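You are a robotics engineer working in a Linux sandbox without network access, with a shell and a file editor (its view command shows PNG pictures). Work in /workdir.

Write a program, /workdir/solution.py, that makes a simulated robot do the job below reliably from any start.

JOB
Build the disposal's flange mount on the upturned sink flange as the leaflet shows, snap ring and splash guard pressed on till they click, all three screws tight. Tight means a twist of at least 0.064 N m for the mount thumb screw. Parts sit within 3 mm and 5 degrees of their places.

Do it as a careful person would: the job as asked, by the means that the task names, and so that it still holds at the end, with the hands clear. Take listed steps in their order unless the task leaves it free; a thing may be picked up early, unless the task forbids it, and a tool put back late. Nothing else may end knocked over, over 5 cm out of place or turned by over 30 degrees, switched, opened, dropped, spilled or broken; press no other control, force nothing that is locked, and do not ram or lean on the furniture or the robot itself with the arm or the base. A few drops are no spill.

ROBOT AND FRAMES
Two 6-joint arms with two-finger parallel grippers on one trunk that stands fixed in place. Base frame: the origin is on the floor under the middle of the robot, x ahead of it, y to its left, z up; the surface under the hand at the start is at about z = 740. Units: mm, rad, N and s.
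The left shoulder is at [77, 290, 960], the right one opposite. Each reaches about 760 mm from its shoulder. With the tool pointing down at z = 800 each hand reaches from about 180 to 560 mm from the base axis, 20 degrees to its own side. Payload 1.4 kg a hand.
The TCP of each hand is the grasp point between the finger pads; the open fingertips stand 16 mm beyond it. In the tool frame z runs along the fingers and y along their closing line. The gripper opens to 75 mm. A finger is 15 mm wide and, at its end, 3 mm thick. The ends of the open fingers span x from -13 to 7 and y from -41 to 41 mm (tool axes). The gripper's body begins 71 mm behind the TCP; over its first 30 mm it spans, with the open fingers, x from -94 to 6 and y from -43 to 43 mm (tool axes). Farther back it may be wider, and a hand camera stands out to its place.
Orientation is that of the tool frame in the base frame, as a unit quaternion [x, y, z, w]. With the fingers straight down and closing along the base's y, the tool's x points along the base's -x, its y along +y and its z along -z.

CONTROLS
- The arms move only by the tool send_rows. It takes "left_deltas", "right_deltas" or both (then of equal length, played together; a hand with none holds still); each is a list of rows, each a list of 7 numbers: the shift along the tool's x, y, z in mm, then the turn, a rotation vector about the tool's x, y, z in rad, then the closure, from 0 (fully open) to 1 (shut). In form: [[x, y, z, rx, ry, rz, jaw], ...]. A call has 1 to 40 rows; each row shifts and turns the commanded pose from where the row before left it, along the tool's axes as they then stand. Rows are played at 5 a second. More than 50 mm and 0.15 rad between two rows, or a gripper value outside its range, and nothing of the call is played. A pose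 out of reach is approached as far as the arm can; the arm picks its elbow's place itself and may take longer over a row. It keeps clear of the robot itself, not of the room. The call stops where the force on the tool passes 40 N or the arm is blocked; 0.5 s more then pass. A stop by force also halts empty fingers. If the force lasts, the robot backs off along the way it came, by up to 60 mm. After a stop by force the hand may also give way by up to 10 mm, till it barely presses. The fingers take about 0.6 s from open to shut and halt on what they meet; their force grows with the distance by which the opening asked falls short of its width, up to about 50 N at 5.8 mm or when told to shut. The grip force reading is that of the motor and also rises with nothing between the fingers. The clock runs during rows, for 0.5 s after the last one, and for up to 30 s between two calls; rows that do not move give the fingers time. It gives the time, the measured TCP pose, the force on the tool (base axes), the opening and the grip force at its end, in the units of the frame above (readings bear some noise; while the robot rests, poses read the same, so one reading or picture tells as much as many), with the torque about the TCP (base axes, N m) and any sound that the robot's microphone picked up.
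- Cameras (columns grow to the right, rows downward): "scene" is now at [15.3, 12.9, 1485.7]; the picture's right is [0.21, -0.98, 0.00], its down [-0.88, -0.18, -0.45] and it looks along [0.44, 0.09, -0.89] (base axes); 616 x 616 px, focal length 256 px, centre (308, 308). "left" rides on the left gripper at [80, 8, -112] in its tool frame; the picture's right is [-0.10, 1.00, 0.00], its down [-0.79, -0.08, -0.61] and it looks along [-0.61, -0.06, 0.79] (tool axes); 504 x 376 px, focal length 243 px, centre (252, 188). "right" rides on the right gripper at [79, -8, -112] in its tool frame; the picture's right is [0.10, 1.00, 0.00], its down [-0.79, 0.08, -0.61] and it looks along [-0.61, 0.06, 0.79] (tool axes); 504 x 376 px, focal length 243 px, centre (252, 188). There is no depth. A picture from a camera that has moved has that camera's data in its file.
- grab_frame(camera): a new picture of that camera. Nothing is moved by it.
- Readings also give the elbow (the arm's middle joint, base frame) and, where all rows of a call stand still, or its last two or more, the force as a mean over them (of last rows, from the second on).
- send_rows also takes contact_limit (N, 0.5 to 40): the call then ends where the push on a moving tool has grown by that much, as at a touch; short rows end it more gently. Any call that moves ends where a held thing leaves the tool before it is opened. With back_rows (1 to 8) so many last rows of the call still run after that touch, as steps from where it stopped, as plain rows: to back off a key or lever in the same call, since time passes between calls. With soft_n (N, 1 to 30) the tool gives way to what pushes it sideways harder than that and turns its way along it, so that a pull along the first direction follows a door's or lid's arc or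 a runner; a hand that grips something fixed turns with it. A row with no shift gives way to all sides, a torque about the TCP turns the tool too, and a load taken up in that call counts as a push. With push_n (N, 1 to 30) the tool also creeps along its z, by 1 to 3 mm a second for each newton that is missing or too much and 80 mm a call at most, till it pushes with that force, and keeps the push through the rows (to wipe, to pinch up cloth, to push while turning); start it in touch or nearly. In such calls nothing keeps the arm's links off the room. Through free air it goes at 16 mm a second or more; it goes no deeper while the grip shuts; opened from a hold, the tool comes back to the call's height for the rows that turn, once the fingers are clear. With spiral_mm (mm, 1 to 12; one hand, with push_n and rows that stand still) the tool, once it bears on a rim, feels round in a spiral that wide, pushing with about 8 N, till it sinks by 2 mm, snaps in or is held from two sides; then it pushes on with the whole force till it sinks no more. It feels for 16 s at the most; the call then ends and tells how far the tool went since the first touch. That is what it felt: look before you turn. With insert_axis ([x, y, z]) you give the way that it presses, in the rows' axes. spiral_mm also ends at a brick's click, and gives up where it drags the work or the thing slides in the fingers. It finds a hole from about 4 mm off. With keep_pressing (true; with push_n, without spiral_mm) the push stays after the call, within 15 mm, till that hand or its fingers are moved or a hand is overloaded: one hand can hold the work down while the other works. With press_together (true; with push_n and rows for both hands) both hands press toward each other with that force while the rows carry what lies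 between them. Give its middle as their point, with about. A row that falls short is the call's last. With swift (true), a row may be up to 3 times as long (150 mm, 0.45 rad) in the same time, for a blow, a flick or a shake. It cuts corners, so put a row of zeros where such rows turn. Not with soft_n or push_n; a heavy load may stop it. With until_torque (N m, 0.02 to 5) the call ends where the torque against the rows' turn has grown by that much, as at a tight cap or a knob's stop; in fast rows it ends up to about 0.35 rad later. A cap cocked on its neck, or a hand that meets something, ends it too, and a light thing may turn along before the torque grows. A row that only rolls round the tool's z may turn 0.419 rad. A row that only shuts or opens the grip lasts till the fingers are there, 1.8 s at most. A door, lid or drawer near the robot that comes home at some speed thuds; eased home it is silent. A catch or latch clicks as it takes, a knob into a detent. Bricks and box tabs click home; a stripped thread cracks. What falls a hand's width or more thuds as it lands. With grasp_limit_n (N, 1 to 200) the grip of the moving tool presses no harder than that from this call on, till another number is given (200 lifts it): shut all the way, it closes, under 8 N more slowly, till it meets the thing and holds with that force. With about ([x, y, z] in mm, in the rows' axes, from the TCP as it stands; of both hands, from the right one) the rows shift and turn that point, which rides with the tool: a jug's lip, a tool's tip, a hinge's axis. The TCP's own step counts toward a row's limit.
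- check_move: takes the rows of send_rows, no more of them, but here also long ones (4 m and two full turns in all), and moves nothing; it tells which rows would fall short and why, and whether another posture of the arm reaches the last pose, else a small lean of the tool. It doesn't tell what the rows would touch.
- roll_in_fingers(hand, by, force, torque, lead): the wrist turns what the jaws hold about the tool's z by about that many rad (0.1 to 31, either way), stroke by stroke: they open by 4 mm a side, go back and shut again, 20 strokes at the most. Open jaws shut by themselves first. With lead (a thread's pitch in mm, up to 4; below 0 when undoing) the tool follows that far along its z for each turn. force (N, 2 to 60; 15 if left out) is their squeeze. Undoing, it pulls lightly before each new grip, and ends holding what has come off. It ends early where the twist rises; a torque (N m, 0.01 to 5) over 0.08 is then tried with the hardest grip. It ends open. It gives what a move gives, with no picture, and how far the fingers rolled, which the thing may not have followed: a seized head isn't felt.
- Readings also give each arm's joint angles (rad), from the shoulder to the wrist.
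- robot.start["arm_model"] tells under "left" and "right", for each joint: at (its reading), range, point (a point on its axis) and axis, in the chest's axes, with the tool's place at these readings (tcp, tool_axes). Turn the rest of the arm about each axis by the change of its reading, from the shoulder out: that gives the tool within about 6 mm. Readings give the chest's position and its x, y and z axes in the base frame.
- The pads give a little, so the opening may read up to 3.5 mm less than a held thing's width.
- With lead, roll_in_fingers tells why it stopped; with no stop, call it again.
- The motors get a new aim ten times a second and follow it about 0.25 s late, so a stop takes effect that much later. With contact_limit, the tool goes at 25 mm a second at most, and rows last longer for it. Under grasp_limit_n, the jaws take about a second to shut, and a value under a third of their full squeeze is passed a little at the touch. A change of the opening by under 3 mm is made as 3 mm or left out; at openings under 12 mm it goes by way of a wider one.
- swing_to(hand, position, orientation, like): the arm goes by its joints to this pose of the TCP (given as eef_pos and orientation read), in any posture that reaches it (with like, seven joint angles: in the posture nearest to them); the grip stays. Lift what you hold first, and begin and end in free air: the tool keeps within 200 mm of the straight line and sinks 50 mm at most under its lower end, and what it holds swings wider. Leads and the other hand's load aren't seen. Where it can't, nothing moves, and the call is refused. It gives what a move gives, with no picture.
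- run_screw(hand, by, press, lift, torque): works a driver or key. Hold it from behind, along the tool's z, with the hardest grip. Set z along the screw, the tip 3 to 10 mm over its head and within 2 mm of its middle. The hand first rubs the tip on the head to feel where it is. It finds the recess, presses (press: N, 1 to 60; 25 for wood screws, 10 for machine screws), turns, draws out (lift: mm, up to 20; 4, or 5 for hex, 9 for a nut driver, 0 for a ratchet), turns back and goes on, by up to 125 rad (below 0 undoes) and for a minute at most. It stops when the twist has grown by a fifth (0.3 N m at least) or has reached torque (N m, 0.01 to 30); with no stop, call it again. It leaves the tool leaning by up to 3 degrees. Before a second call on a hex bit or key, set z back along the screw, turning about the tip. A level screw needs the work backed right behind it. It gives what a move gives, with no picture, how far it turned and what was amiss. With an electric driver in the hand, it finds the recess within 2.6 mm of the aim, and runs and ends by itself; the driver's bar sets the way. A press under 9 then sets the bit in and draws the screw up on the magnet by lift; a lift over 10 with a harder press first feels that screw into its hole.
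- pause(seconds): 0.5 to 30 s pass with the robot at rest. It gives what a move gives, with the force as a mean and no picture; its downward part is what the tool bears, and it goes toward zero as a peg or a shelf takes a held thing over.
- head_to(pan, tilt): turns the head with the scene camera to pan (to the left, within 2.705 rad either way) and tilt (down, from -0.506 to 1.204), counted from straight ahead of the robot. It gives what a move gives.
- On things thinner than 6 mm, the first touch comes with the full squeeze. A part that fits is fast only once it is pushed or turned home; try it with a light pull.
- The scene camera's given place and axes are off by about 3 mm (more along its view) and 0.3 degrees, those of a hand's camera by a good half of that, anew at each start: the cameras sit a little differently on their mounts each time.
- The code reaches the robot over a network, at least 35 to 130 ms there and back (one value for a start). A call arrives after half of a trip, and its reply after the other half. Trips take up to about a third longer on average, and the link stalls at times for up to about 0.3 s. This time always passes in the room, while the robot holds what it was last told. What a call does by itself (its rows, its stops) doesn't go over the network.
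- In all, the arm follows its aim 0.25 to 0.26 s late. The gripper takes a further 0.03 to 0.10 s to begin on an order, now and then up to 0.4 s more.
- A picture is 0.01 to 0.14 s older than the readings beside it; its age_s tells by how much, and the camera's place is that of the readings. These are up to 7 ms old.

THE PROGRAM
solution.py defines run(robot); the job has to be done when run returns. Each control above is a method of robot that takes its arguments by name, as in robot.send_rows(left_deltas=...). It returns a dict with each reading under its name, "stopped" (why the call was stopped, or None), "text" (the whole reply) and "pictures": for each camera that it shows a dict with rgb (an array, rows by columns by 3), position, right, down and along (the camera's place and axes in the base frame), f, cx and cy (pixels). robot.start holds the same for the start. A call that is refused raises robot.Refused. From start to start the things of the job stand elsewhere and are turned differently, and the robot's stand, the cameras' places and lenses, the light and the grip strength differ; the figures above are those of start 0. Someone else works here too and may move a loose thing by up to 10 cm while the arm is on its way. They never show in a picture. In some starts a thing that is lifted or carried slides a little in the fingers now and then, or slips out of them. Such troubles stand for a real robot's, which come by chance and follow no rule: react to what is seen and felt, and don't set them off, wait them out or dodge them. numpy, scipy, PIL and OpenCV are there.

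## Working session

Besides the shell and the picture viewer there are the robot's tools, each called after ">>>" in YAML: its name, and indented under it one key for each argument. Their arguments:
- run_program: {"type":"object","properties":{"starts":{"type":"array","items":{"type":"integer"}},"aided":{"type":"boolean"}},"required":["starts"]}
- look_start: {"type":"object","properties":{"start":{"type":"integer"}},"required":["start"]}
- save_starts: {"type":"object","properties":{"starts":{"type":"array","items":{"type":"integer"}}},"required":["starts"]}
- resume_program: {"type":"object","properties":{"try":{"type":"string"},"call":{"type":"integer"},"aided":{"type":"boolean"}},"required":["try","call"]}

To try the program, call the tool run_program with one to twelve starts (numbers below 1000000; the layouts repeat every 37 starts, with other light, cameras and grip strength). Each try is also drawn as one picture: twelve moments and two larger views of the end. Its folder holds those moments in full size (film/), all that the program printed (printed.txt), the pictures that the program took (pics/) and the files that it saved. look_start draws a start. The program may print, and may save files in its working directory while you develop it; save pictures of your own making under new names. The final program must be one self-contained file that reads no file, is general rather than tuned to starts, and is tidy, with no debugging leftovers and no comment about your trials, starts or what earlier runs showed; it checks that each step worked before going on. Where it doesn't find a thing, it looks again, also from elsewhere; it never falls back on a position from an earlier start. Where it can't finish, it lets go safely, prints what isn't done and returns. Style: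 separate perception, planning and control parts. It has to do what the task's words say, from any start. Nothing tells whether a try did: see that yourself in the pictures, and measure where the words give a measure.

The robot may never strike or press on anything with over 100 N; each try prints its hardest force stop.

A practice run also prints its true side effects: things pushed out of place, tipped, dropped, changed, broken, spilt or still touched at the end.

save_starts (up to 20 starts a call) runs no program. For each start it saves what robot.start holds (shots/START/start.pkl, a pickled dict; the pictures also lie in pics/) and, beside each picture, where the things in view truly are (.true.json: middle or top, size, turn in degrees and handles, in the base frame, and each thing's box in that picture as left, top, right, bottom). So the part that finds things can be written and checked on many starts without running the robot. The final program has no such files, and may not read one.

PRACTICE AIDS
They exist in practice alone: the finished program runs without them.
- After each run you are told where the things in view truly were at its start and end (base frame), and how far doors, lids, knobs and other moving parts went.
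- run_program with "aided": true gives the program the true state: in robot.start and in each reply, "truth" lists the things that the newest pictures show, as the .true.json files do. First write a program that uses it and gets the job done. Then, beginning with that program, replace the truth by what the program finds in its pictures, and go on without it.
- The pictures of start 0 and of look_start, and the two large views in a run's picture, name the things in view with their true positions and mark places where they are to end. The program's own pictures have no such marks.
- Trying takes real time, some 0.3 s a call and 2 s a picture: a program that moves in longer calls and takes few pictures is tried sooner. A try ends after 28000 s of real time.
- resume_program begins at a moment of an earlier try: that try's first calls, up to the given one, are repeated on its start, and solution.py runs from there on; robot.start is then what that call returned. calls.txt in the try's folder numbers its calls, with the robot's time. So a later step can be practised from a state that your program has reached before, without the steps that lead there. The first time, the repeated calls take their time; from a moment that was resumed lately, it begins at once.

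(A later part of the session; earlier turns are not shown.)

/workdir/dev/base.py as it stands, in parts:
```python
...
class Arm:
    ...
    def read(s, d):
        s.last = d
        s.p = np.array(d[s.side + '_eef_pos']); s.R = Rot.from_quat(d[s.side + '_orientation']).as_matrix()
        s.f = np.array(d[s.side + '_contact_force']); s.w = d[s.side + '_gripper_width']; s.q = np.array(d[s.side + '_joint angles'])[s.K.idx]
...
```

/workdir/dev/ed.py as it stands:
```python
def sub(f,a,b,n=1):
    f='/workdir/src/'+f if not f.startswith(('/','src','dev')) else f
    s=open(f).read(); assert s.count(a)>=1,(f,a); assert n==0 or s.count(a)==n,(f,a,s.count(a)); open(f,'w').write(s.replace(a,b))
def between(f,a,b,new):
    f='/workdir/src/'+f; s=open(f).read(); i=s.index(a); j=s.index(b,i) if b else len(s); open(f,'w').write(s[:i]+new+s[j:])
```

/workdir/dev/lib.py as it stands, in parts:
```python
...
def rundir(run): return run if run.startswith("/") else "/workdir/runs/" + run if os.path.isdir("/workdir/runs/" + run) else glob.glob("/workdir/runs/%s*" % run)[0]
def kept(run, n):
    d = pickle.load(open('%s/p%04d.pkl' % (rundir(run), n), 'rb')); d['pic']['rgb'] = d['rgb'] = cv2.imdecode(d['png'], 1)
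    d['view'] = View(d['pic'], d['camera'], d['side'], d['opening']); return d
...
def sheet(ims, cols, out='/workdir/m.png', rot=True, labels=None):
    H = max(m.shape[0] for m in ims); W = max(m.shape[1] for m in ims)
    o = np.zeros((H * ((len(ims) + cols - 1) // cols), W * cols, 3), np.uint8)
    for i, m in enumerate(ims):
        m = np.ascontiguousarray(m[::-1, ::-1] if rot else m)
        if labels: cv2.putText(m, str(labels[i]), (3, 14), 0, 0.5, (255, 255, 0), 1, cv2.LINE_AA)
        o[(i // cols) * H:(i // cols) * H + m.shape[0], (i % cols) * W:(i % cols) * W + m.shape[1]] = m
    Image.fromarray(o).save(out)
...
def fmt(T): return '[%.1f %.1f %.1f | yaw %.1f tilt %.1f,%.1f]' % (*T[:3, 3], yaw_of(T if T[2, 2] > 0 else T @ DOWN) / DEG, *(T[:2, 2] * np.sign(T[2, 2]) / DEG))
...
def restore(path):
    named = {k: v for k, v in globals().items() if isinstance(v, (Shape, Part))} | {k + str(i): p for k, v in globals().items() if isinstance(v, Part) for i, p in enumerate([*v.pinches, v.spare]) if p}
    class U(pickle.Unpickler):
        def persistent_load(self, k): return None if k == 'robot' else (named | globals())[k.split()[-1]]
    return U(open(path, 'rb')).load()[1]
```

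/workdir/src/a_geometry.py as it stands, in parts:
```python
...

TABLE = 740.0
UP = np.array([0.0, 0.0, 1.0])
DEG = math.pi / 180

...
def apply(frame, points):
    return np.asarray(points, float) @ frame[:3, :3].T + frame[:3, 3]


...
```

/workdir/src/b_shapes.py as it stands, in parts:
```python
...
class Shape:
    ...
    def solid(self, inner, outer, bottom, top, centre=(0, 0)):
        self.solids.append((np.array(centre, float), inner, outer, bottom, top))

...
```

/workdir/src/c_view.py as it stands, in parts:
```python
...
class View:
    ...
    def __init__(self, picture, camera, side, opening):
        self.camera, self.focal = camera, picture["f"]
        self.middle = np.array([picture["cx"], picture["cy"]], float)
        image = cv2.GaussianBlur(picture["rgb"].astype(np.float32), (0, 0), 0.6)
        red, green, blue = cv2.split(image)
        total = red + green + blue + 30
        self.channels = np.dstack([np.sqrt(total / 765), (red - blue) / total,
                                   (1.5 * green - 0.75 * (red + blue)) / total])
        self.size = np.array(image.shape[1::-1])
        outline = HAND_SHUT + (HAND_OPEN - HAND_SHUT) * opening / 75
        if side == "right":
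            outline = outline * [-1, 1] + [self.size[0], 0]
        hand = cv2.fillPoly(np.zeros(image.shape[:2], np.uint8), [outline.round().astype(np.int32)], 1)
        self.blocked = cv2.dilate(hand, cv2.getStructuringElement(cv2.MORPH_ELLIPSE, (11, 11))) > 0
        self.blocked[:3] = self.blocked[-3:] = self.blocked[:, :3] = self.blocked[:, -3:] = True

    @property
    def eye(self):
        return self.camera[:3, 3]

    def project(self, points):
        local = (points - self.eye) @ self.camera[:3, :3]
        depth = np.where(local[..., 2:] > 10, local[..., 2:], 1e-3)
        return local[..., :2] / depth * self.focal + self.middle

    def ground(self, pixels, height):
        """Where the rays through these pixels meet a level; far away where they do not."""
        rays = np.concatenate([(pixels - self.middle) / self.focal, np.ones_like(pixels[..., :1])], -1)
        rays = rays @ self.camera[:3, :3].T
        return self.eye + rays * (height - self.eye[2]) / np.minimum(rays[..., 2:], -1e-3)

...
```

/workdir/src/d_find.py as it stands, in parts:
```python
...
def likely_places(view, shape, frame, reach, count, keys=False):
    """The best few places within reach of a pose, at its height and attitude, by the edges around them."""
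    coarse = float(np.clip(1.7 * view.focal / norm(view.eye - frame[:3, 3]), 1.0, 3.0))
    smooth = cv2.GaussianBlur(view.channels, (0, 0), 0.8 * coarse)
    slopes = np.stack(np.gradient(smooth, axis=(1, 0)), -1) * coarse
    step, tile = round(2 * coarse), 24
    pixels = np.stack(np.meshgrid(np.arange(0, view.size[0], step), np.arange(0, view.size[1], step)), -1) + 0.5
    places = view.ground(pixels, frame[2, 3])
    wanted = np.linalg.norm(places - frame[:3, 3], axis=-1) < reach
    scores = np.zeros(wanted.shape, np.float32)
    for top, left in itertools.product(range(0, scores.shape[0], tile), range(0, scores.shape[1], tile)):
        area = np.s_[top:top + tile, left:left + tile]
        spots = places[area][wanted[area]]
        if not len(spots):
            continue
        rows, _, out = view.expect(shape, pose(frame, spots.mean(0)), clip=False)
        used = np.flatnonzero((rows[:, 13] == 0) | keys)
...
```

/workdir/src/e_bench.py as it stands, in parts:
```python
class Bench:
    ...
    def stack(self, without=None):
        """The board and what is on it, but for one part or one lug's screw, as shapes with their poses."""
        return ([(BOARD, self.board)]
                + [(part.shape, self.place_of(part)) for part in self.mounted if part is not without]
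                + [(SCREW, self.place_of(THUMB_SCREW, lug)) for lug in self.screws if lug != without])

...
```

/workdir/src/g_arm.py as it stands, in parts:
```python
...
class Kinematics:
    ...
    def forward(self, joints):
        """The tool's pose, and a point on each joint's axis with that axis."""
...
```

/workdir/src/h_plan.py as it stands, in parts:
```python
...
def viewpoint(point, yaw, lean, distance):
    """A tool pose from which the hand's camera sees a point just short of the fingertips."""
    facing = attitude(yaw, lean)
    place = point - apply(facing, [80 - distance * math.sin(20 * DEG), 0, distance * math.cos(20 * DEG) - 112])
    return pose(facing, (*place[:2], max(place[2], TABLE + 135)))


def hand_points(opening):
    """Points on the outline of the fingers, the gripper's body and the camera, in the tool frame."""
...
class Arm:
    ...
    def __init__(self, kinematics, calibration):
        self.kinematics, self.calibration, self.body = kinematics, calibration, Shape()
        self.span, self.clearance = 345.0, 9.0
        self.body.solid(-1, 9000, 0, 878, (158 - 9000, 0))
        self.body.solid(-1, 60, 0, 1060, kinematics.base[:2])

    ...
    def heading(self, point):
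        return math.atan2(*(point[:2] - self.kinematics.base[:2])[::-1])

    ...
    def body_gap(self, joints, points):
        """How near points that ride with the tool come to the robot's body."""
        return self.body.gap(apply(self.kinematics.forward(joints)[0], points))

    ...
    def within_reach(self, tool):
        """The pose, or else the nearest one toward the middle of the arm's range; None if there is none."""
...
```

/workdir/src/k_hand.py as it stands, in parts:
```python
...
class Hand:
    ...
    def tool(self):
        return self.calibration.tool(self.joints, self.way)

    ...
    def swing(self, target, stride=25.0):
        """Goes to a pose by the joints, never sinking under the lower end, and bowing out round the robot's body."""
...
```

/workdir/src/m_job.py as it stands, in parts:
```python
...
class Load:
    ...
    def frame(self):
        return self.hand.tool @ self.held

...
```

View /workdir/m.png

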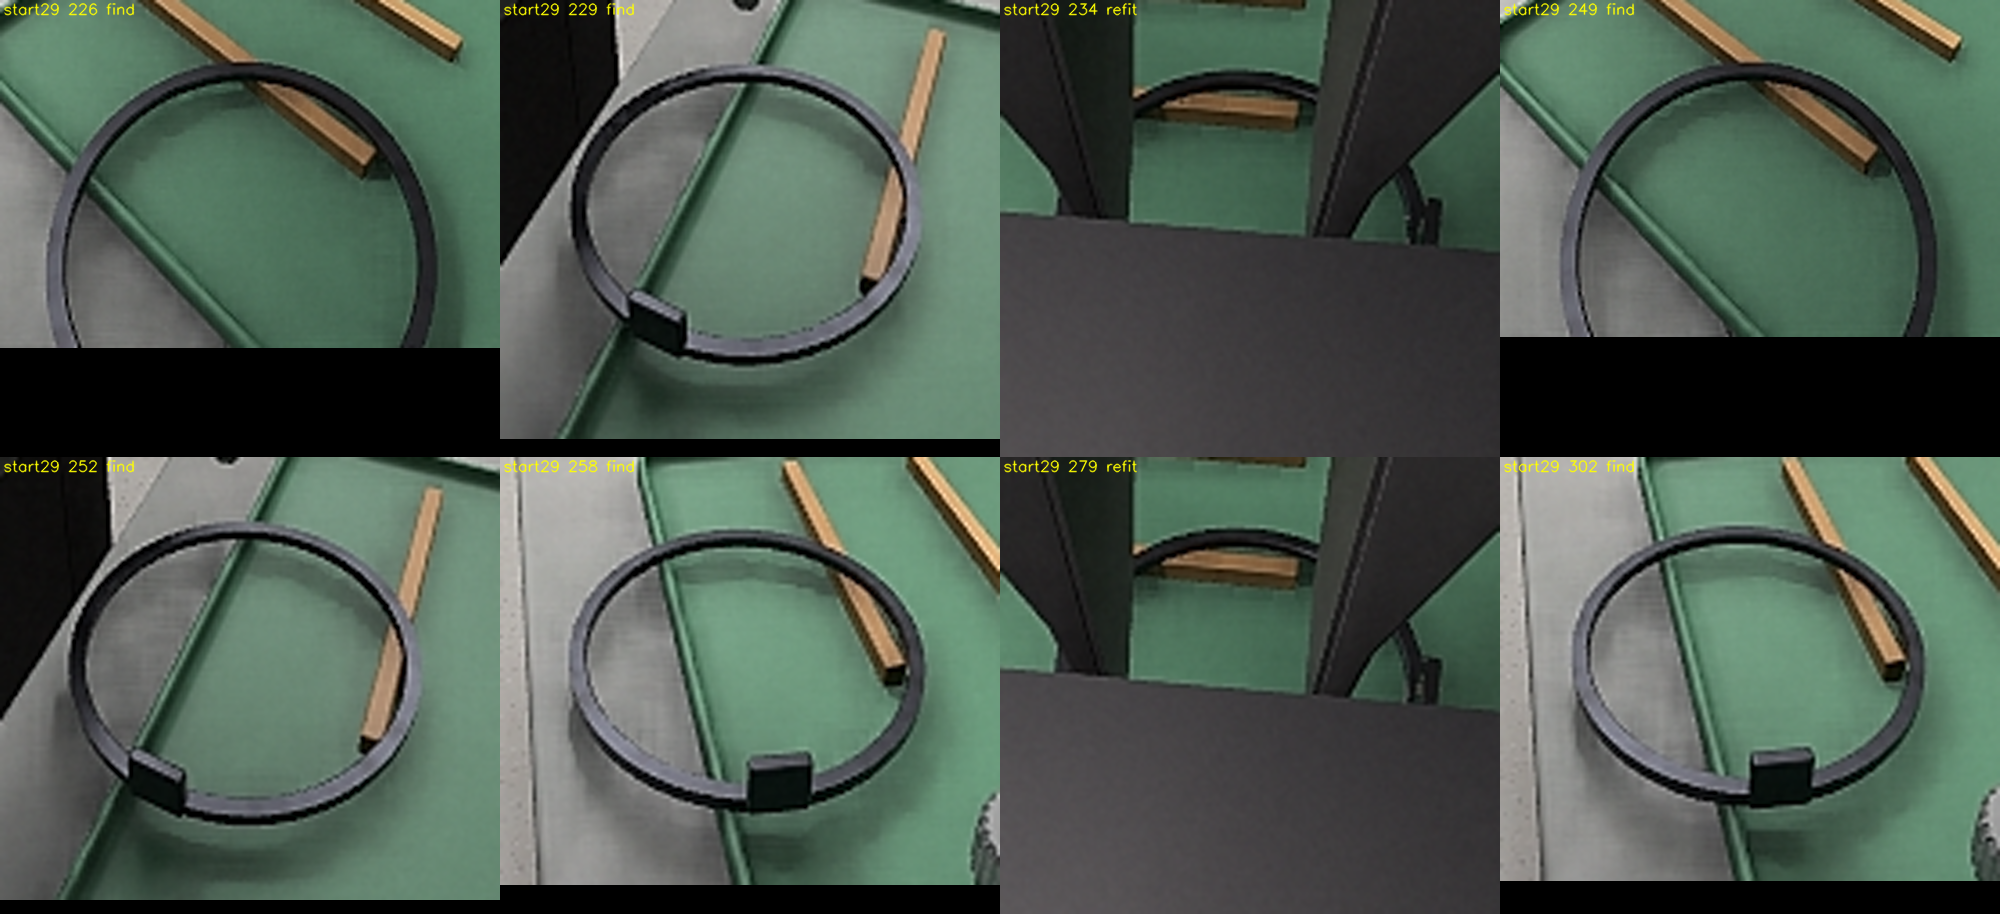

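View /workdir/runs/047_start29/film.png

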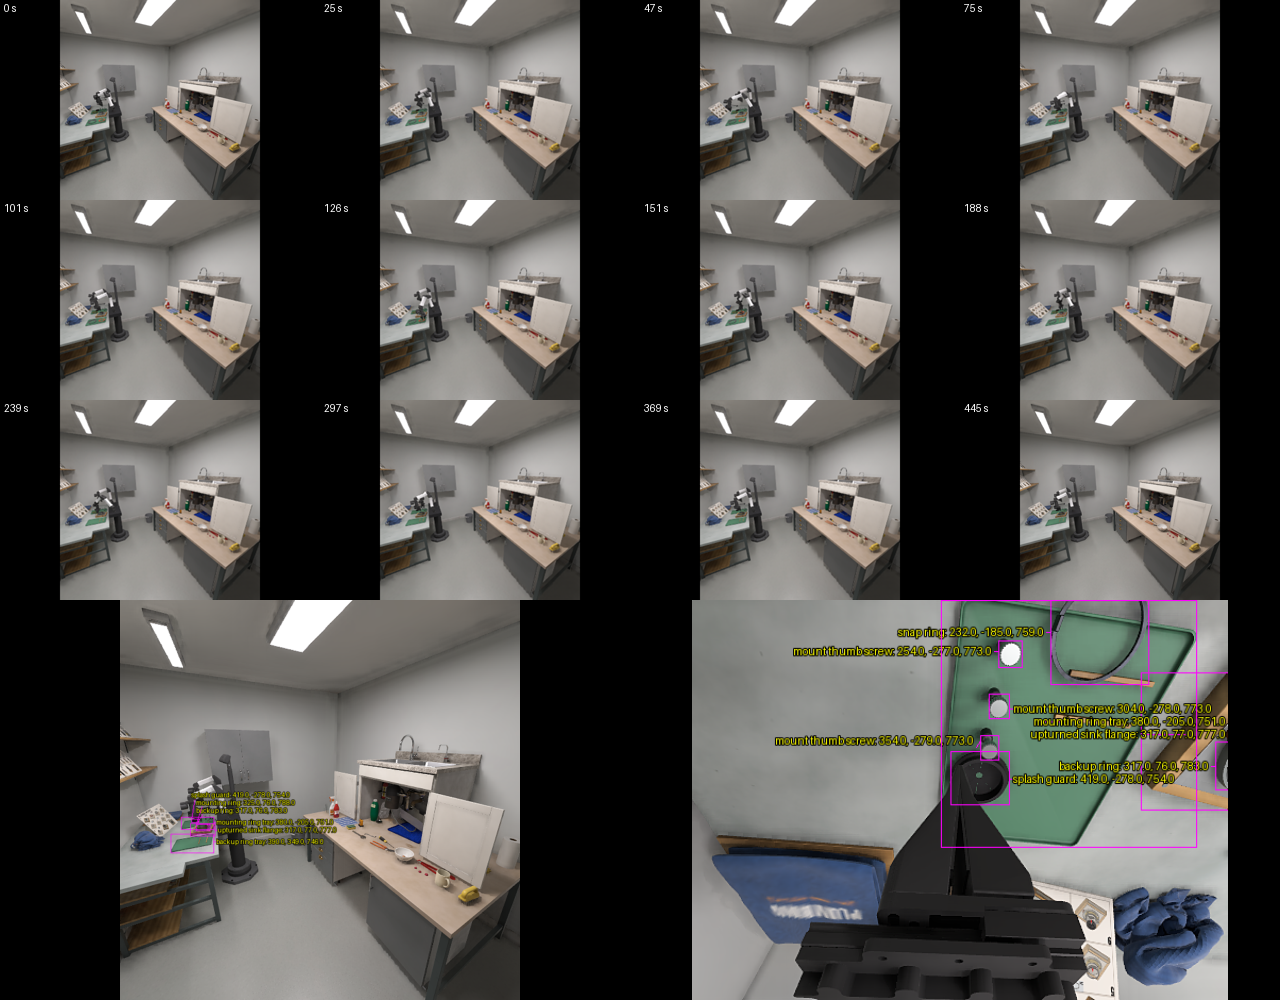

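```bash
cd /workdir; sed -n 255,264p runs/047_start29/calls.txt | cut -c1-400; cat runs/047_start29/printed.txt | cut -c1-400; grep -n "span\|cal \|label" runs/047_start29/out.txt | cut -c1-200
```

```text
255 351.9 s grab_frame
256 358.5 s send_rows
257 359.5 s pause
258 359.6 s grab_frame
259 364.5 s send_rows
260 365.3 s swing_to
261 366.2 s send_rows
262 368.6 s send_rows
263 369.4 s swing_to
264 372.3 s send_rows
Stopped: the right hand was stopped. Not done: put on the snap ring; press the snap ring home; put in screw 1; tighten screw 1; put in screw 2; tighten screw 2; put in screw 3; tighten screw 3; set the mounting ring straight; put on the splash guard; press the splash guard home
5:  11    cal 0 30 misfit 0.3 [315.4 68.7 740.0 | yaw -10.3 tilt 0.0,0.0] [0.   0.   0.   0.12]
7:  14    cal 55 0 misfit 2.5 [313.4 73.5 740.0 | yaw -9.6 tilt 0.0,0.0] [0. 0. 0. 0.]
9:  17    cal -45 5 misfit 4.4 [313.0 73.0 740.0 | yaw -9.8 tilt 0.0,0.0] [0. 0. 0. 0.]
11:  20    cal -90 30 misfit 8.2 [312.9 71.2 740.0 | yaw -9.4 tilt 0.0,0.0] [ 0.    0.   -0.05  0.  ]
13:  23    cal -115 5 misfit 9.4 [312.5 71.2 740.0 | yaw -9.5 tilt 0.0,0.0] [0. 0. 0. 0.]
18:  32    span 488.88390862376804
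24:  44    cal 0 30 misfit 1.8 [332.2 87.1 740.0 | yaw -7.9 tilt 0.0,0.0] [ 0.    0.    0.   -0.05]
26:  47    cal 55 0 misfit 5.0 [333.2 79.1 740.0 | yaw -9.7 tilt 0.0,0.0] [0. 0. 0. 0.]
28:  50    cal -45 5 misfit 6.1 [333.2 78.6 740.0 | yaw -9.8 tilt 0.0,0.0] [0. 0. 0. 0.]
30:  53    cal -90 30 misfit 7.5 [333.1 78.8 740.0 | yaw -9.7 tilt 0.0,0.0] [-0.06  0.    0.    0.  ]
32:  56    cal -115 5 misfit 8.2 [333.1 78.7 740.0 | yaw -9.6 tilt 0.0,0.0] [0. 0. 0. 0.]
43:  65    span 352.3264527724498
45:  65 label [-0.06  0.   -0.05  0.07]
```

```bash
cd /workdir; cat > dev/t16.py <<'E'
exec(open('/workdir/dev/lib.py').read())
job=restore('runs/047_start29/ck0222.pkl'); h=job.hands[1]
for n in (249,252,258):
    d=kept('047_start29',n); t,pts,ax=h.kinematics.forward(d['joints'])
    print(n,fmt(d['tool']),'wrist',apply(d['tool'],h.kinematics.wrist),'elbow',pts[2],'j4',pts[3],'joints',d['joints'])
h.joints=d['joints']; h.way=d['way']; h.opening=0
point=np.array([224.5,-192.1,754.4])
target=h.arm.within_reach(viewpoint(point,h.arm.heading(point)+35*DEG,30*DEG,250))
print(fmt(target),apply(target,h.kinematics.wrist))
def follow(path,**k):
    for j in path:
        t,pts,ax=h.kinematics.forward(j); print(fmt(h.calibration.tool(j)),'wrist',apply(t,h.kinematics.wrist),'elbow',pts[2],'j4',pts[3], 'gap',round(h.arm.body_gap(j,hand_points(0))))
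    return True
h.follow=follow; h.swing(target)
E
python3 dev/t16.py; for r in runs/04[3467]_start*; do echo $r $(grep -m1 "TRUE" $r/out.txt | sed 's/.*TRUE//') $(grep " cal " $r/out.txt | head -1 | sed 's/.*yaw \(\S*\).*/\1/') $(grep " cal " $r/out.txt | sed 's/.*\] \[/[/' | grep -v "^\[0. 0. 0. 0.\]" | tr -s ' ' | tr '\n' ' ') $(grep label $r/out.txt| grep -v CHECK | sed 's/.*label/=>/'); done
```

```text
249 [236.0 -182.9 877.0 | yaw 34.0 tilt -16.3,-11.3] wrist [ 223.03 -192.72 1048.23] elbow [  25.12 -321.99 1216.6 ] j4 [ 220.94 -198.88 1116.13] joints [ 0.56 -0.23  2.45  0.62  1.53 -0.08]
252 [233.9 -235.1 873.2 | yaw 103.7 tilt 5.1,-18.9] wrist [ 238.98 -249.66 1044.51] elbow [  37.49 -306.53 1220.2 ] j4 [ 258.57 -243.09 1116.77] joints [ 0.28 -0.17  2.4   0.96  1.2  -1.57]
258 [201.9 -248.8 876.0 | yaw 69.9 tilt -10.4,-26.8] wrist [ 184.81 -290.69 1041.99] elbow [ -53.49 -313.05 1187.11] j4 [ 185.54 -285.67 1111.55] joints [ 0.11 -0.53  2.65  0.81  1.09 -1.09]
[200.0 -253.6 875.0 | yaw 68.3 tilt -10.6,-26.6] [ 183.36 -295.52 1041.02]
[200.2 -254.0 875.1 | yaw 68.2 tilt -10.7,-26.6] wrist [ 199.75 -288.61 1038.34] elbow [ -54.92 -309.53 1186.48] j4 [ 184.84 -289.76 1110.83] gap 24
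runs/043_start1 (467 96 740 y-17 t0)
runs/044_start1 (487 87 740 y-18 t0) -19.6 [ 0. 0. 0. -0.05] [ 0. 0. -0.05 0. ] [ 0. 0. 0. -0.06] [0.05 0. 0. 0. ] [0.08 0. 0. 0. ] [0.03 0. 0. 0. ] => [ 0.16 0. -0.05 -0.11]
runs/044_start13 (526 33 740 y-86 t0) 4.7 [0. 0. 0. 0.1] [0. 0. 0. 0.03] [ 0. 0. -0.05 0. ] [0. 0. 0. 0.1] [ 0. 0. -0.04 0. ] [0. 0. 0. 0.1] [-0.06 0. 0. 0. ] => [-0.06 0. -0.04 0.2 ]
runs/044_start2 (443 87 740 y-94 t0) -2.4 [0. 0. 0. 0.1] [ 0. 0. -0.05 0. ] [0. 0. 0. 0.08] [-0.06 0. 0. 0. ] [-0.07 0. 0. 0. ] => [-0.13 0. -0.05 0.18]
runs/044_start3 (359 30 740 y-161 t0) 18.8 [ 0. 0. 0. -0.06] [0. 0. 0.1 0. ] [ 0. 0. 0. -0.05] [-0.07 0. 0. 0. ] => [-0.07 0. 0.1 -0.11]
runs/044_start31 (465 90 740 y100 t0) 11.7 [ 0. 0. 0. -0.04] [ 0. 0. -0.05 0. ] [ 0. 0. 0. -0.04] [-0.06 0. 0. 0. ] [-0.05 0. 0. 0. ] => [-0.11 0. -0.05 -0.09]
runs/044_start4 (331 98 740 y88 t0) -2.1 [ 0. 0. 0. -0.05] [ 0. 0. -0.05 0. ] [ 0. 0. 0. -0.05] [-0.06 0. 0. 0. ] => [-0.06 0. -0.05 -0.1 ]
runs/044_start6 (460 88 740 y-92 t0) -8.9 [0. 0. 0. 0.1] [ 0. 0. -0.04 0. ] [0. 0. 0. 0.1] [-0.06 0. 0. 0. ] [-0.08 0. 0. 0. ] => [-0.13 0. -0.04 0.2 ]
runs/044_start7 (368 29 740 y-78 t0) 11.8 [0. 0. 0. 0.09] [ 0. 0. -0.05 0. ] [0. 0. 0. 0.09] [-0.07 0. 0. 0. ] => [-0.07 0. -0.05 0.19]
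runs/044_start8 (497 111 740 y0 t0) -2.5 [ 0. 0. 0. -0.05] [ 0. 0. -0.05 0. ] [ 0. 0. 0. -0.05] [0.05 0. 0. 0. ] [0.07 0. 0. 0. ] [0.07 0. 0. 0. ] => [ 0.19 0. -0.05 -0.1 ]
runs/044_start9 (421 85 740 y-65 t0) 24.7 [0. 0. 0. 0.06] [ 0. 0. -0.05 0. ] [0. 0. 0. 0.06] [-0.06 0. 0. 0. ] => [-0.06 0. -0.05 0.13]
runs/046_start1 (487 87 740 y-18 t0) -19.6 [ 0. 0. 0. -0.05] [ 0. 0. -0.05 0. ] [ 0. 0. 0. -0.06] [0.05 0. 0. 0. ] [0.07 0. 0. 0. ] [0.04 0. 0. 0. ] => [ 0.16 0. -0.05 -0.11]
runs/046_start10 (543 88 740 y-104 t0) -14.6 [0. 0. 0. 0.1] [0. 0. 0. 0.04] [ 0. 0. -0.05 0. ] [0. 0. 0. 0.09] [0. 0. 0. 0.05] [-0.04 0. 0. 0. ] [-0.05 0. 0. 0. ] [-0.05 0. 0. 0. ] => [-0.15 0. -0.05 0.27]
runs/046_start11 (419 36 740 y177 t0) -1.5 [ 0. 0. 0. -0.05] [0. 0. 0.11 0. ] [ 0. 0. 0. -0.05] [-0.05 0. 0. 0. ] => [-0.05 0. 0.11 -0.1 ]
runs/046_start12 (465 19 740 y-83 t0) 7.5 [0. 0. 0. 0.1] [ 0. 0. -0.05 0. ] [0. 0. 0. 0.1] [-0.06 0. 0. 0. ] => [-0.06 0. -0.05 0.19]
runs/046_start13 (526 33 740 y-86 t0) 4.8 [0. 0. 0. 0.1] [0. 0. 0. 0.03] [ 0. 0. -0.05 0. ] [ 0. 0. -0.04 0. ] [0. 0. 0. 0.1] [0. 0. 0. 0.02] [-0.05 0. 0. 0. ] [-0.05 0. 0. 0. ] => [-0.1 0. -0.09 0.25]
runs/046_start14 (484 56 740 y-94 t0) -4.1 [0. 0. 0. 0.1] [ 0. 0. -0.05 0. ] [0. 0. 0. 0.1] [-0.06 0. 0. 0. ] [-0.06 0. 0. 0. ] => [-0.12 0. -0.05 0.2 ]
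runs/046_start15 (423 87 740 y92 t0) -0.8 [ 0. 0. 0. -0.05] [ 0. 0. -0.05 0. ] [ 0. 0. 0. -0.04] [-0.06 0. 0. 0. ] [-0.07 0. 0. 0. ] => [-0.13 0. -0.05 -0.09]
runs/046_start16 (340 -23 740 y-170 t0) 12.0 [ 0. 0. 0. -0.05] [0. 0. 0.11 0. ] [ 0. 0. 0. -0.04] [-0.06 0. 0. 0. ] => [-0.06 0. 0.11 -0.09]
runs/046_start18 (361 96 740 y-100 t0) -8.4 [0. 0. 0. 0.09] [ 0. 0. -0.05 0. ] [0. 0. 0. 0.08] [-0.06 0. 0. 0. ] => [-0.06 0. -0.05 0.17]
runs/046_start20 (387 75 740 y-6 t0) -4.7 [ 0. 0. 0. -0.04] [ 0. 0. -0.05 0. ] [ 0. 0. 0. -0.04] [0.08 0. 0. 0. ] => [ 0.08 0. -0.05 -0.08]
runs/046_start31 (465 90 740 y100 t0) 11.7 [ 0. 0. 0. -0.05] [ 0. 0. -0.05 0. ] [ 0. 0. 0. -0.04] [-0.06 0. 0. 0. ] [-0.05 0. 0. 0. ] => [-0.11 0. -0.05 -0.09]
runs/046_start5 (489 -24 740 y-83 t0) 8.2 [0. 0. 0. 0.1] [ 0. 0. -0.04 0. ] [ 0. 0. -0.04 0. ] [0. 0. 0. 0.09] [-0.07 0. 0. 0. ] => [-0.07 0. -0.09 0.19]
runs/047_start16 (340 -23 740 y-170 t0) 12.0 [ 0. 0. 0. -0.05] [0. 0. 0.11 0. ] [ 0. 0. 0. -0.05] [-0.05 0. 0. 0. ] => [-0.05 0. 0.11 -0.1 ]
runs/047_start17 (432 2 740 y-84 t0) 5.3 [0. 0. 0. 0.09] [ 0. 0. -0.05 0. ] [0. 0. 0. 0.1] [-0.05 0. 0. 0. ] => [-0.05 0. -0.05 0.19]
runs/047_start19 (473 -34 740 y83 t0) -6.6 [ 0. 0. 0. -0.05] [ 0. 0. -0.05 0. ] [ 0. 0. 0. -0.05] [-0.06 0. 0. 0. ] => [-0.06 0. -0.05 -0.1 ]
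runs/047_start21 (408 28 740 y-163 t0) 18.2 [ 0. 0. 0. -0.05] [0. 0. 0.1 0. ] [ 0. 0. 0. -0.05] [-0.06 0. 0. 0. ] => [-0.06 0. 0.1 -0.1 ]
runs/047_start22 (444 77 740 y-6 t0) -8.0 [ 0. 0. 0. -0.05] [ 0. 0. -0.05 0. ] [ 0. 0. 0. -0.05] [0.08 0. 0. 0. ] => [ 0.08 0. -0.05 -0.09]
runs/047_start23 (421 88 740 y-78 t0) 12.2 [0. 0. 0. 0.08] [ 0. 0. -0.05 0. ] [0. 0. 0. 0.09] [-0.06 0. 0. 0. ] [-0.05 0. 0. 0. ] => [-0.11 0. -0.05 0.18]
runs/047_start24 (445 88 740 y-92 t0) -1.2 [0. 0. 0. 0.1] [ 0. 0. -0.05 0. ] [0. 0. 0. 0.1] [-0.06 0. 0. 0. ] [-0.05 0. 0. 0. ] => [-0.1 0. -0.05 0.2 ]
runs/047_start25 (402 94 740 y103 t0) 11.0 [ 0. 0. 0. -0.05] [ 0. 0. -0.06 0. ] [ 0. 0. 0. -0.04] [-0.07 0. 0. 0. ] [-0.06 0. 0. 0. ] => [-0.13 0. -0.06 -0.1 ]
runs/047_start26 (390 103 740 y-95 t0) -1.1 [0. 0. 0. 0.09] [ 0. 0. -0.05 0. ] [0. 0. 0. 0.09] [-0.06 0. 0. 0. ] => [-0.06 0. -0.05 0.18]
runs/047_start27 (413 91 740 y-86 t0) 3.4 [0. 0. 0. 0.1] [ 0. 0. -0.05 0. ] [0. 0. 0. 0.1] [-0.06 0. 0. 0. ] [-0.06 0. 0. 0. ] => [-0.12 0. -0.05 0.2 ]
runs/047_start28 (465 97 740 y-86 t0) -0.9 [0. 0. 0. 0.08] [ 0. 0. -0.05 0. ] [0. 0. 0. 0.09] [-0.06 0. 0. 0. ] [-0.06 0. 0. 0. ] => [-0.12 0. -0.05 0.17]
runs/047_start29 (317 77 740 y81 t0) -10.3 [0. 0. 0. 0.12] [ 0. 0. -0.05 0. ] [ 0. 0. 0. -0.05] [-0.06 0. 0. 0. ] => [-0.06 0. -0.05 0.07]
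```

```bash
cd /workdir; python3 dev/vm.py 2 r 047_start29 11 20 44 53
```

```text
(no output)
```

View /workdir/m.png

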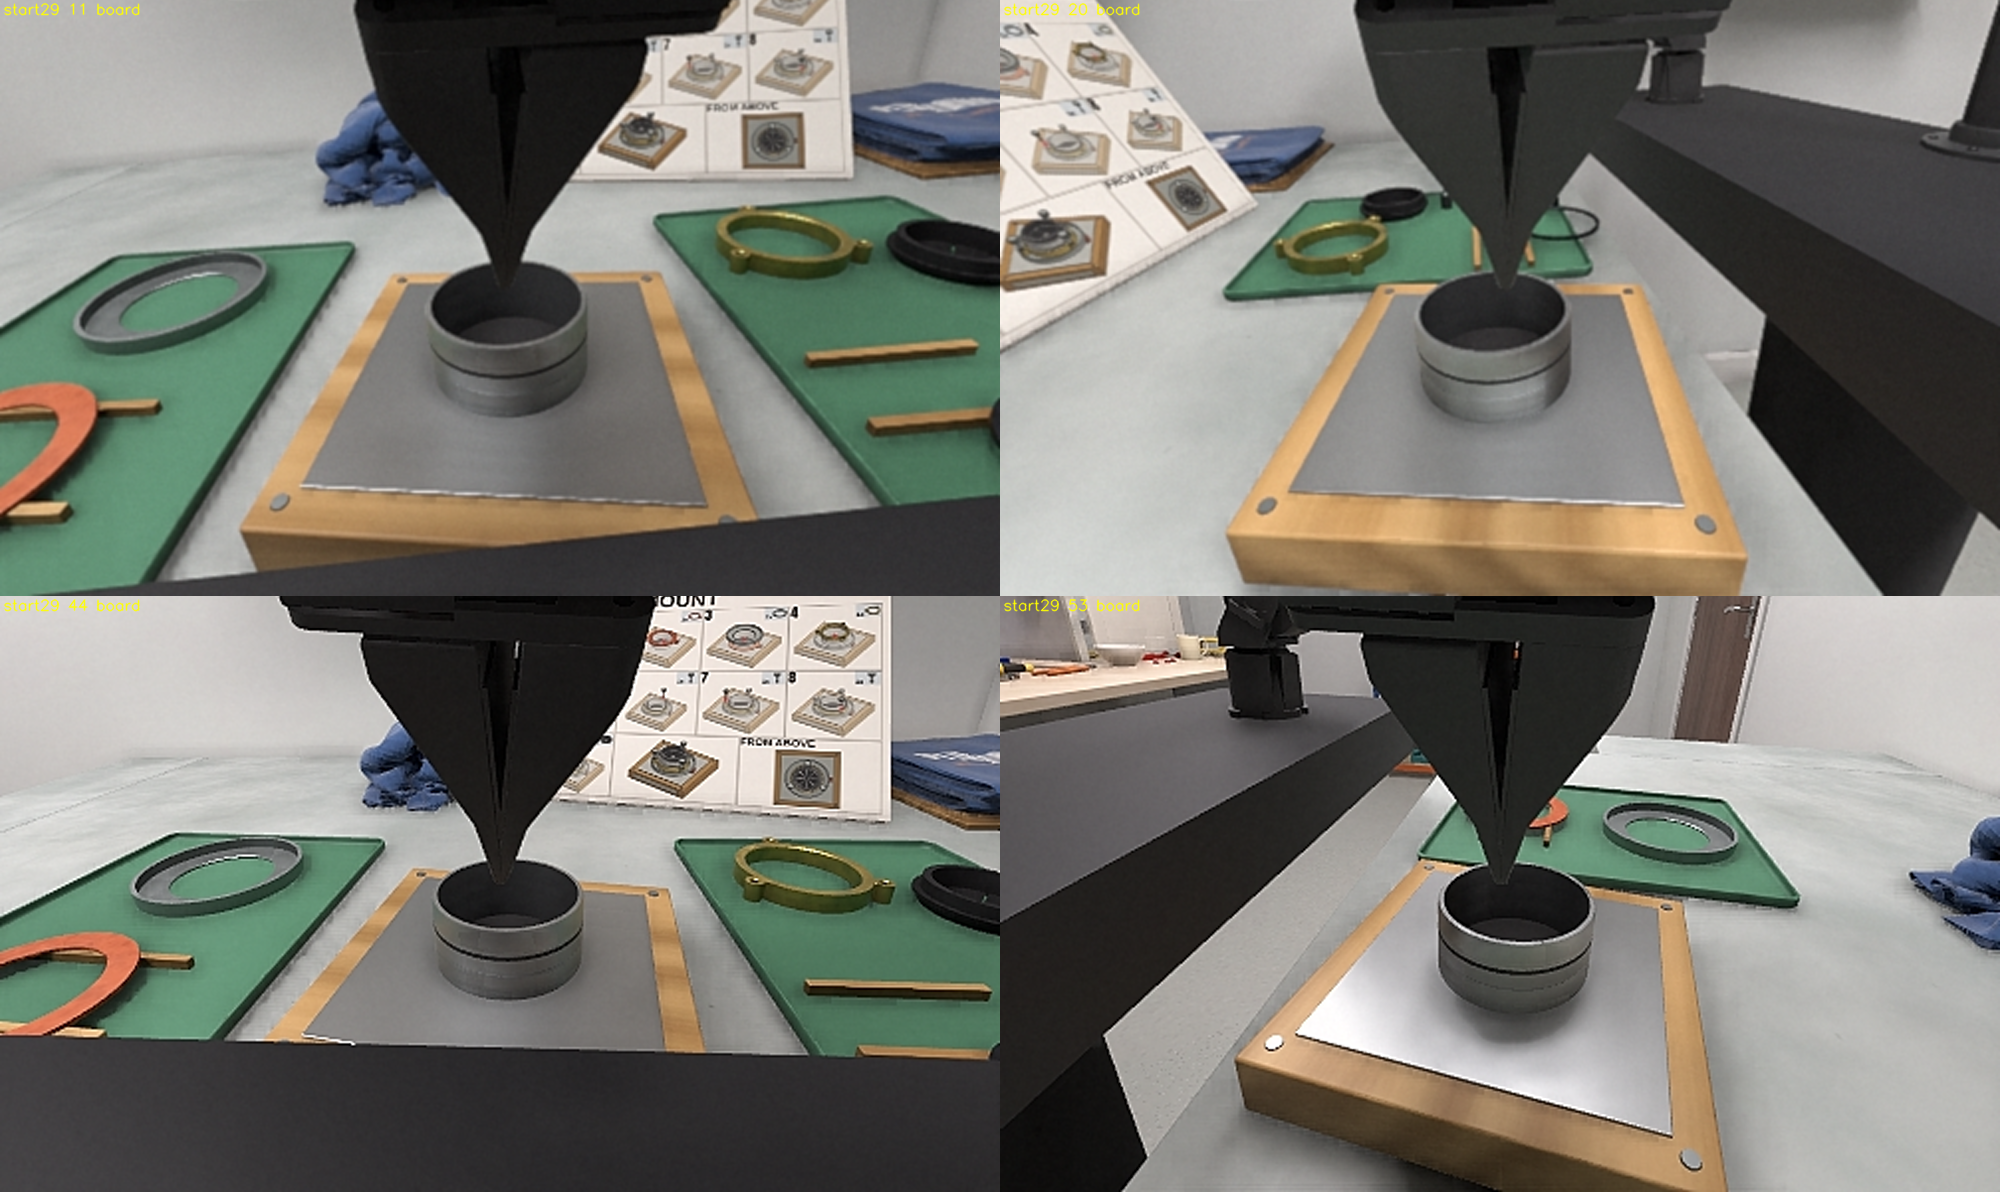

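```bash
cd /workdir; sed -i 's/+35\*DEG,30\*DEG/-35*DEG,30*DEG/; s/(249,252,258)/(249,252,255,258)/' dev/t16.py; python3 dev/t16.py; grep -l "leant" runs/*/out.txt
```

```text
249 [236.0 -182.9 877.0 | yaw 34.0 tilt -16.3,-11.3] wrist [ 223.03 -192.72 1048.23] elbow [  25.12 -321.99 1216.6 ] j4 [ 220.94 -198.88 1116.13] joints [ 0.56 -0.23  2.45  0.62  1.53 -0.08]
252 [233.9 -235.1 873.2 | yaw 103.7 tilt 5.1,-18.9] wrist [ 238.98 -249.66 1044.51] elbow [  37.49 -306.53 1220.2 ] j4 [ 258.57 -243.09 1116.77] joints [ 0.28 -0.17  2.4   0.96  1.2  -1.57]
255 [186.6 -161.0 875.6 | yaw -35.7 tilt -16.0,11.1] wrist [ 173.75 -152.8  1046.91] elbow [  39.77 -323.39 1218.85] j4 [ 191.64 -148.23 1119.59] joints [ 0.86 -0.19  2.41  0.94  1.89  1.43]
258 [201.9 -248.8 876.0 | yaw 69.9 tilt -10.4,-26.8] wrist [ 184.81 -290.69 1041.99] elbow [ -53.49 -313.05 1187.11] j4 [ 185.54 -285.67 1111.55] joints [ 0.11 -0.53  2.65  0.81  1.09 -1.09]
[182.3 -173.1 875.0 | yaw -1.7 tilt -28.6,0.9] [ 137.21 -171.81 1041.02]
[214.2 -247.9 875.0 | yaw 66.3 tilt -10.1,-25.0] wrist [ 217.03 -277.92 1039.74] elbow [ -33.13 -313.23 1197.88] j4 [ 201.68 -280.01 1112.12] gap 41
[226.2 -246.5 875.0 | yaw 62.7 tilt -9.9,-23.2] wrist [ 232.2  -271.81 1041.03] elbow [ -14.31 -312.28 1205.98] j4 [ 217.18 -274.2  1113.47] gap 50
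[237.7 -244.9 875.0 | yaw 59.2 tilt -9.9,-21.3] wrist [ 246.35 -265.66 1042.05] elbow [   2.88 -310.63 1211.98] j4 [ 231.6  -268.31 1114.54] gap 58
[248.4 -243.0 875.0 | yaw 55.6 tilt -10.0,-19.5] wrist [ 259.13 -259.48 1042.84] elbow [  18.09 -308.63 1216.22] j4 [ 244.55 -262.37 1115.36] gap 64
[258.0 -240.9 875.0 | yaw 52.1 tilt -10.2,-17.6] wrist [ 270.2  -253.29 1043.44] elbow [  31.05 -306.53 1219.08] j4 [ 255.67 -256.44 1115.96] gap 68
[266.1 -238.5 875.0 | yaw 48.5 tilt -10.6,-15.8] wrist [ 279.27 -247.09 1043.87] elbow [  41.61 -304.52 1220.91] j4 [ 264.66 -250.53 1116.36] gap 68
[272.5 -235.8 875.0 | yaw 45.0 tilt -11.2,-14.1] wrist [ 286.09 -240.91 1044.16] elbow [  49.65 -302.79 1222.  ] j4 [ 271.26 -244.7  1116.59] gap 67
[277.0 -232.9 875.0 | yaw 41.4 tilt -11.9,-12.3] wrist [ 290.44 -234.75 1044.34] elbow [  55.12 -301.46 1222.6 ] j4 [ 275.28 -238.96 1116.68] gap 66
[279.4 -229.6 875.0 | yaw 37.9 tilt -12.7,-10.7] wrist [ 292.19 -228.65 1044.42] elbow [  58.01 -300.69 1222.87] j4 [ 276.59 -233.35 1116.64] gap 63
[279.7 -226.0 875.0 | yaw 34.3 tilt -13.7,-9.1] wrist [ 291.24 -222.6  1044.42] elbow [  58.36 -300.62 1222.9 ] j4 [ 275.12 -227.9  1116.48] gap 59
[277.8 -222.1 875.0 | yaw 30.7 tilt -14.8,-7.6] wrist [ 287.57 -216.62 1044.34] elbow [  56.29 -301.44 1222.7 ] j4 [ 270.88 -222.64 1116.22] gap 54
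[273.7 -217.9 875.0 | yaw 27.1 tilt -16.0,-6.2] wrist [ 281.21 -210.74 1044.18] elbow [  51.97 -303.32 1222.23] j4 [ 263.94 -217.61 1115.84] gap 49
[267.5 -213.4 875.0 | yaw 23.5 tilt -17.3,-4.8] wrist [ 272.25 -204.96 1043.93] elbow [  45.68 -306.49 1221.37] j4 [ 254.45 -212.83 1115.36] gap 45
[259.3 -208.6 875.0 | yaw 19.9 tilt -18.7,-3.6] wrist [ 260.85 -199.3  1043.59] elbow [  37.84 -311.2  1219.96] j4 [ 242.66 -208.32 1114.78] gap 38
[249.4 -203.5 875.0 | yaw 16.3 tilt -20.2,-2.6] wrist [ 247.23 -193.78 1043.13] elbow [  29.02 -317.67 1217.86] j4 [ 228.85 -204.1  1114.1 ] gap 30
[238.0 -198.1 875.0 | yaw 12.7 tilt -21.8,-1.6] wrist [ 231.63 -188.42 1042.54] elbow [  20.   -326.11 1214.96] j4 [ 213.41 -200.15 1113.33] gap 25
[225.3 -192.4 875.0 | yaw 9.1 tilt -23.4,-0.8] wrist [ 214.38 -183.21 1041.8 ] elbow [  11.84 -336.55 1211.25] j4 [ 196.78 -196.4  1112.5 ] gap 24
[211.6 -186.4 875.0 | yaw 5.4 tilt -25.1,-0.1] wrist [ 195.81 -178.19 1040.88] elbow [   5.78 -348.75 1206.92] j4 [ 179.47 -192.72 1111.62] gap 28
[197.2 -180.1 875.0 | yaw 1.8 tilt -26.8,0.5] wrist [ 176.29 -173.35 1039.77] elbow [   3.2  -362.   1202.44] j4 [ 161.95 -188.83 1110.73] gap 35
[182.6 -173.6 875.1 | yaw -1.9 tilt -28.6,0.9] wrist [ 156.2  -168.68 1038.48] elbow [   5.24 -374.9  1198.52] j4 [ 144.62 -184.32 1109.91] gap 23
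runs/021_start7/out.txt
runs/037_start0/out.txt
runs/037_start1/out.txt
runs/037_start24/out.txt
runs/047_start29/out.txt
```

```bash
cd /workdir; python3 - <<'E'
exec(open('dev/ed.py').read())
sub('a_geometry.py','''TABLE = 740.0
''','''TABLE = 740.0
CHEST_FRONT, CHEST_TOP = 158.0, 878.0
''')
sub('c_view.py','''        self.blocked[:3] = self.blocked[-3:] = self.blocked[:, :3] = self.blocked[:, -3:] = True
''','''        self.blocked[:3] = self.blocked[-3:] = self.blocked[:, :3] = self.blocked[:, -3:] = True
        if self.eye[2] > CHEST_TOP:
            self.blocked |= self.ground(self.grid(1), CHEST_TOP)[..., 0] < CHEST_FRONT + 5
''')
sub('c_view.py','''    def project(self, points):
''','''    def grid(self, step):
        return np.stack(np.meshgrid(np.arange(0, self.size[0], step), np.arange(0, self.size[1], step)), -1) + 0.5

    def project(self, points):
''')
sub('d_find.py','''    step, tile = round(2 * coarse), 24
    pixels = np.stack(np.meshgrid(np.arange(0, view.size[0], step), np.arange(0, view.size[1], step)), -1) + 0.5
    places = view.ground(pixels, frame[2, 3])
''','''    places, tile = view.ground(view.grid(round(2 * coarse)), frame[2, 3]), 24
''')
sub('h_plan.py','''self.body.solid(-1, 9000, 0, 878, (158 - 9000, 0))''','''self.body.solid(-1, 9000, 0, CHEST_TOP, (CHEST_FRONT - 9000, 0))''')
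E
cat > dev/t17.py <<'E'
exec(open('/workdir/dev/lib.py').read())
ims=[]
for run,n in (('047_start29',11),('047_start29',44),('047_start29',226),('047_start29',234),('047_start29',249),('047_start16',11),('047_start16',44),('046_start18',11),('046_start18',44)):
    ns = sorted(int(f[-8:-4]) for f in glob.glob(rundir(run) + '/p[0-9]*.pkl')); n=max(k for k in ns if k<=n)
    d=kept(run,n); im=d['rgb'].copy(); b=d['view'].blocked; e=cv2.Canny(b.astype(np.uint8)*255,50,100)>0; im[e]=(255,0,255); ims.append(im)
sheet(ims,3)
E
python3 dev/t17.py
```

```text
(no output)
```

View /workdir/m.png

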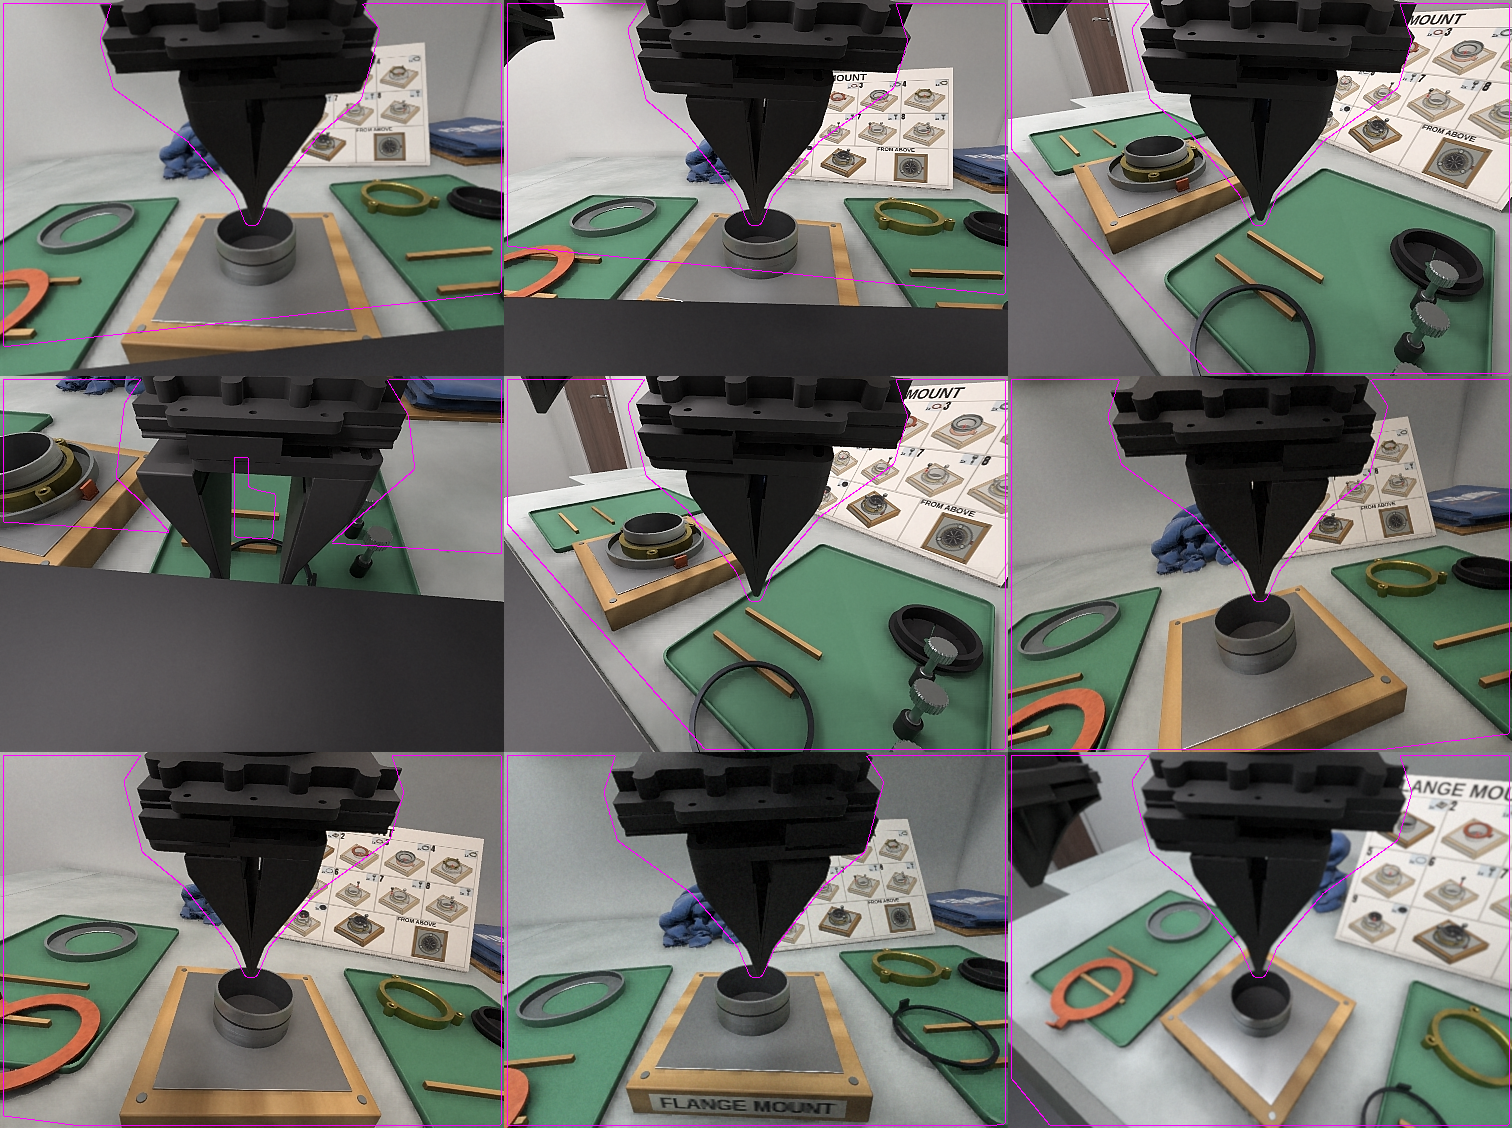

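```bash
cd /workdir; cat > dev/t17.py <<'E'
exec(open('/workdir/dev/lib.py').read())
for n,px in ((11,[(200,375),(503,332)]),(44,[(0,298),(503,308)]),(234,[(0,187),(503,225)]),(226,[(0,212),(140,375)])):
    d=kept('047_start29',n); v=d['view']; p=np.array([(504-u,376-w) for u,w in px],float)
    print(n,v.eye,[v.ground(p,z)[:,0] for z in (860,870,878)])
E
python3 dev/t17.py; cat dev/x_body.py
```

```text
11 [102.28  77.05 953.17] [array([157.69, 160.33]), array([151.74, 154.1 ]), array([146.98, 149.11])]
44 [ 89.09  57.3  941.92] [array([153.58, 175.49]), array([145.71, 164.94]), array([139.41, 156.5 ])]
234 [ 104.74 -194.79  943.18] [array([155.42, 155.38]), array([149.32, 149.29]), array([144.45, 144.42])]
226 [ 148.02 -250.56  951.17] [array([144.92, 154.12]), array([145.26, 153.45]), array([145.54, 152.91])]

def run(robot):
    hand = Hand(robot, 'left'); rng = np.random.default_rng(int(abs(robot.start['left_eef_pos'][0]) * 10)); out = []
    hand.grip(0); k = hand.kinematics
    while len(out) < 330:
        p = np.array([rng.uniform(170, 340), rng.uniform(100, 450), rng.uniform(760, 990)])
        yaw = hand.arm.heading(p) + rng.uniform(-104, 104) * DEG; lean = rng.uniform(-10, 35) * DEG
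        T = pose(attitude(yaw, lean), p); j = k.solve(T)
        if k.margin(j) < 0.06: continue
        body = hand.arm.body.gap(apply(T, hand_points(0)))
        if body < 0.1: continue
        W = apply(T, k.wrist)
        if hand.arm.distance(W) > 190: continue
        h = hand.arm.heading(p); mid = pose(T, (*(k.base[:2] + 330 * np.array([math.cos(h), math.sin(h)])), max(p[2], 900)))
        rows = []; last = hand.aim
        for F in (pose(DOWN, mid[:3, 3]), mid, T):
            s = inverse(last) @ F; last = F; rows.append([*map(float, s[:3, 3]), *map(float, rotation_vector(s)), 1.0])
        try: text = robot.check_move(left_deltas=rows)['text']
        except robot.Refused as e: text = 'REFUSED ' + str(e)
        out.append((T, j, body, text))
    pickle.dump(out, open('body.pkl', 'wb'))
```

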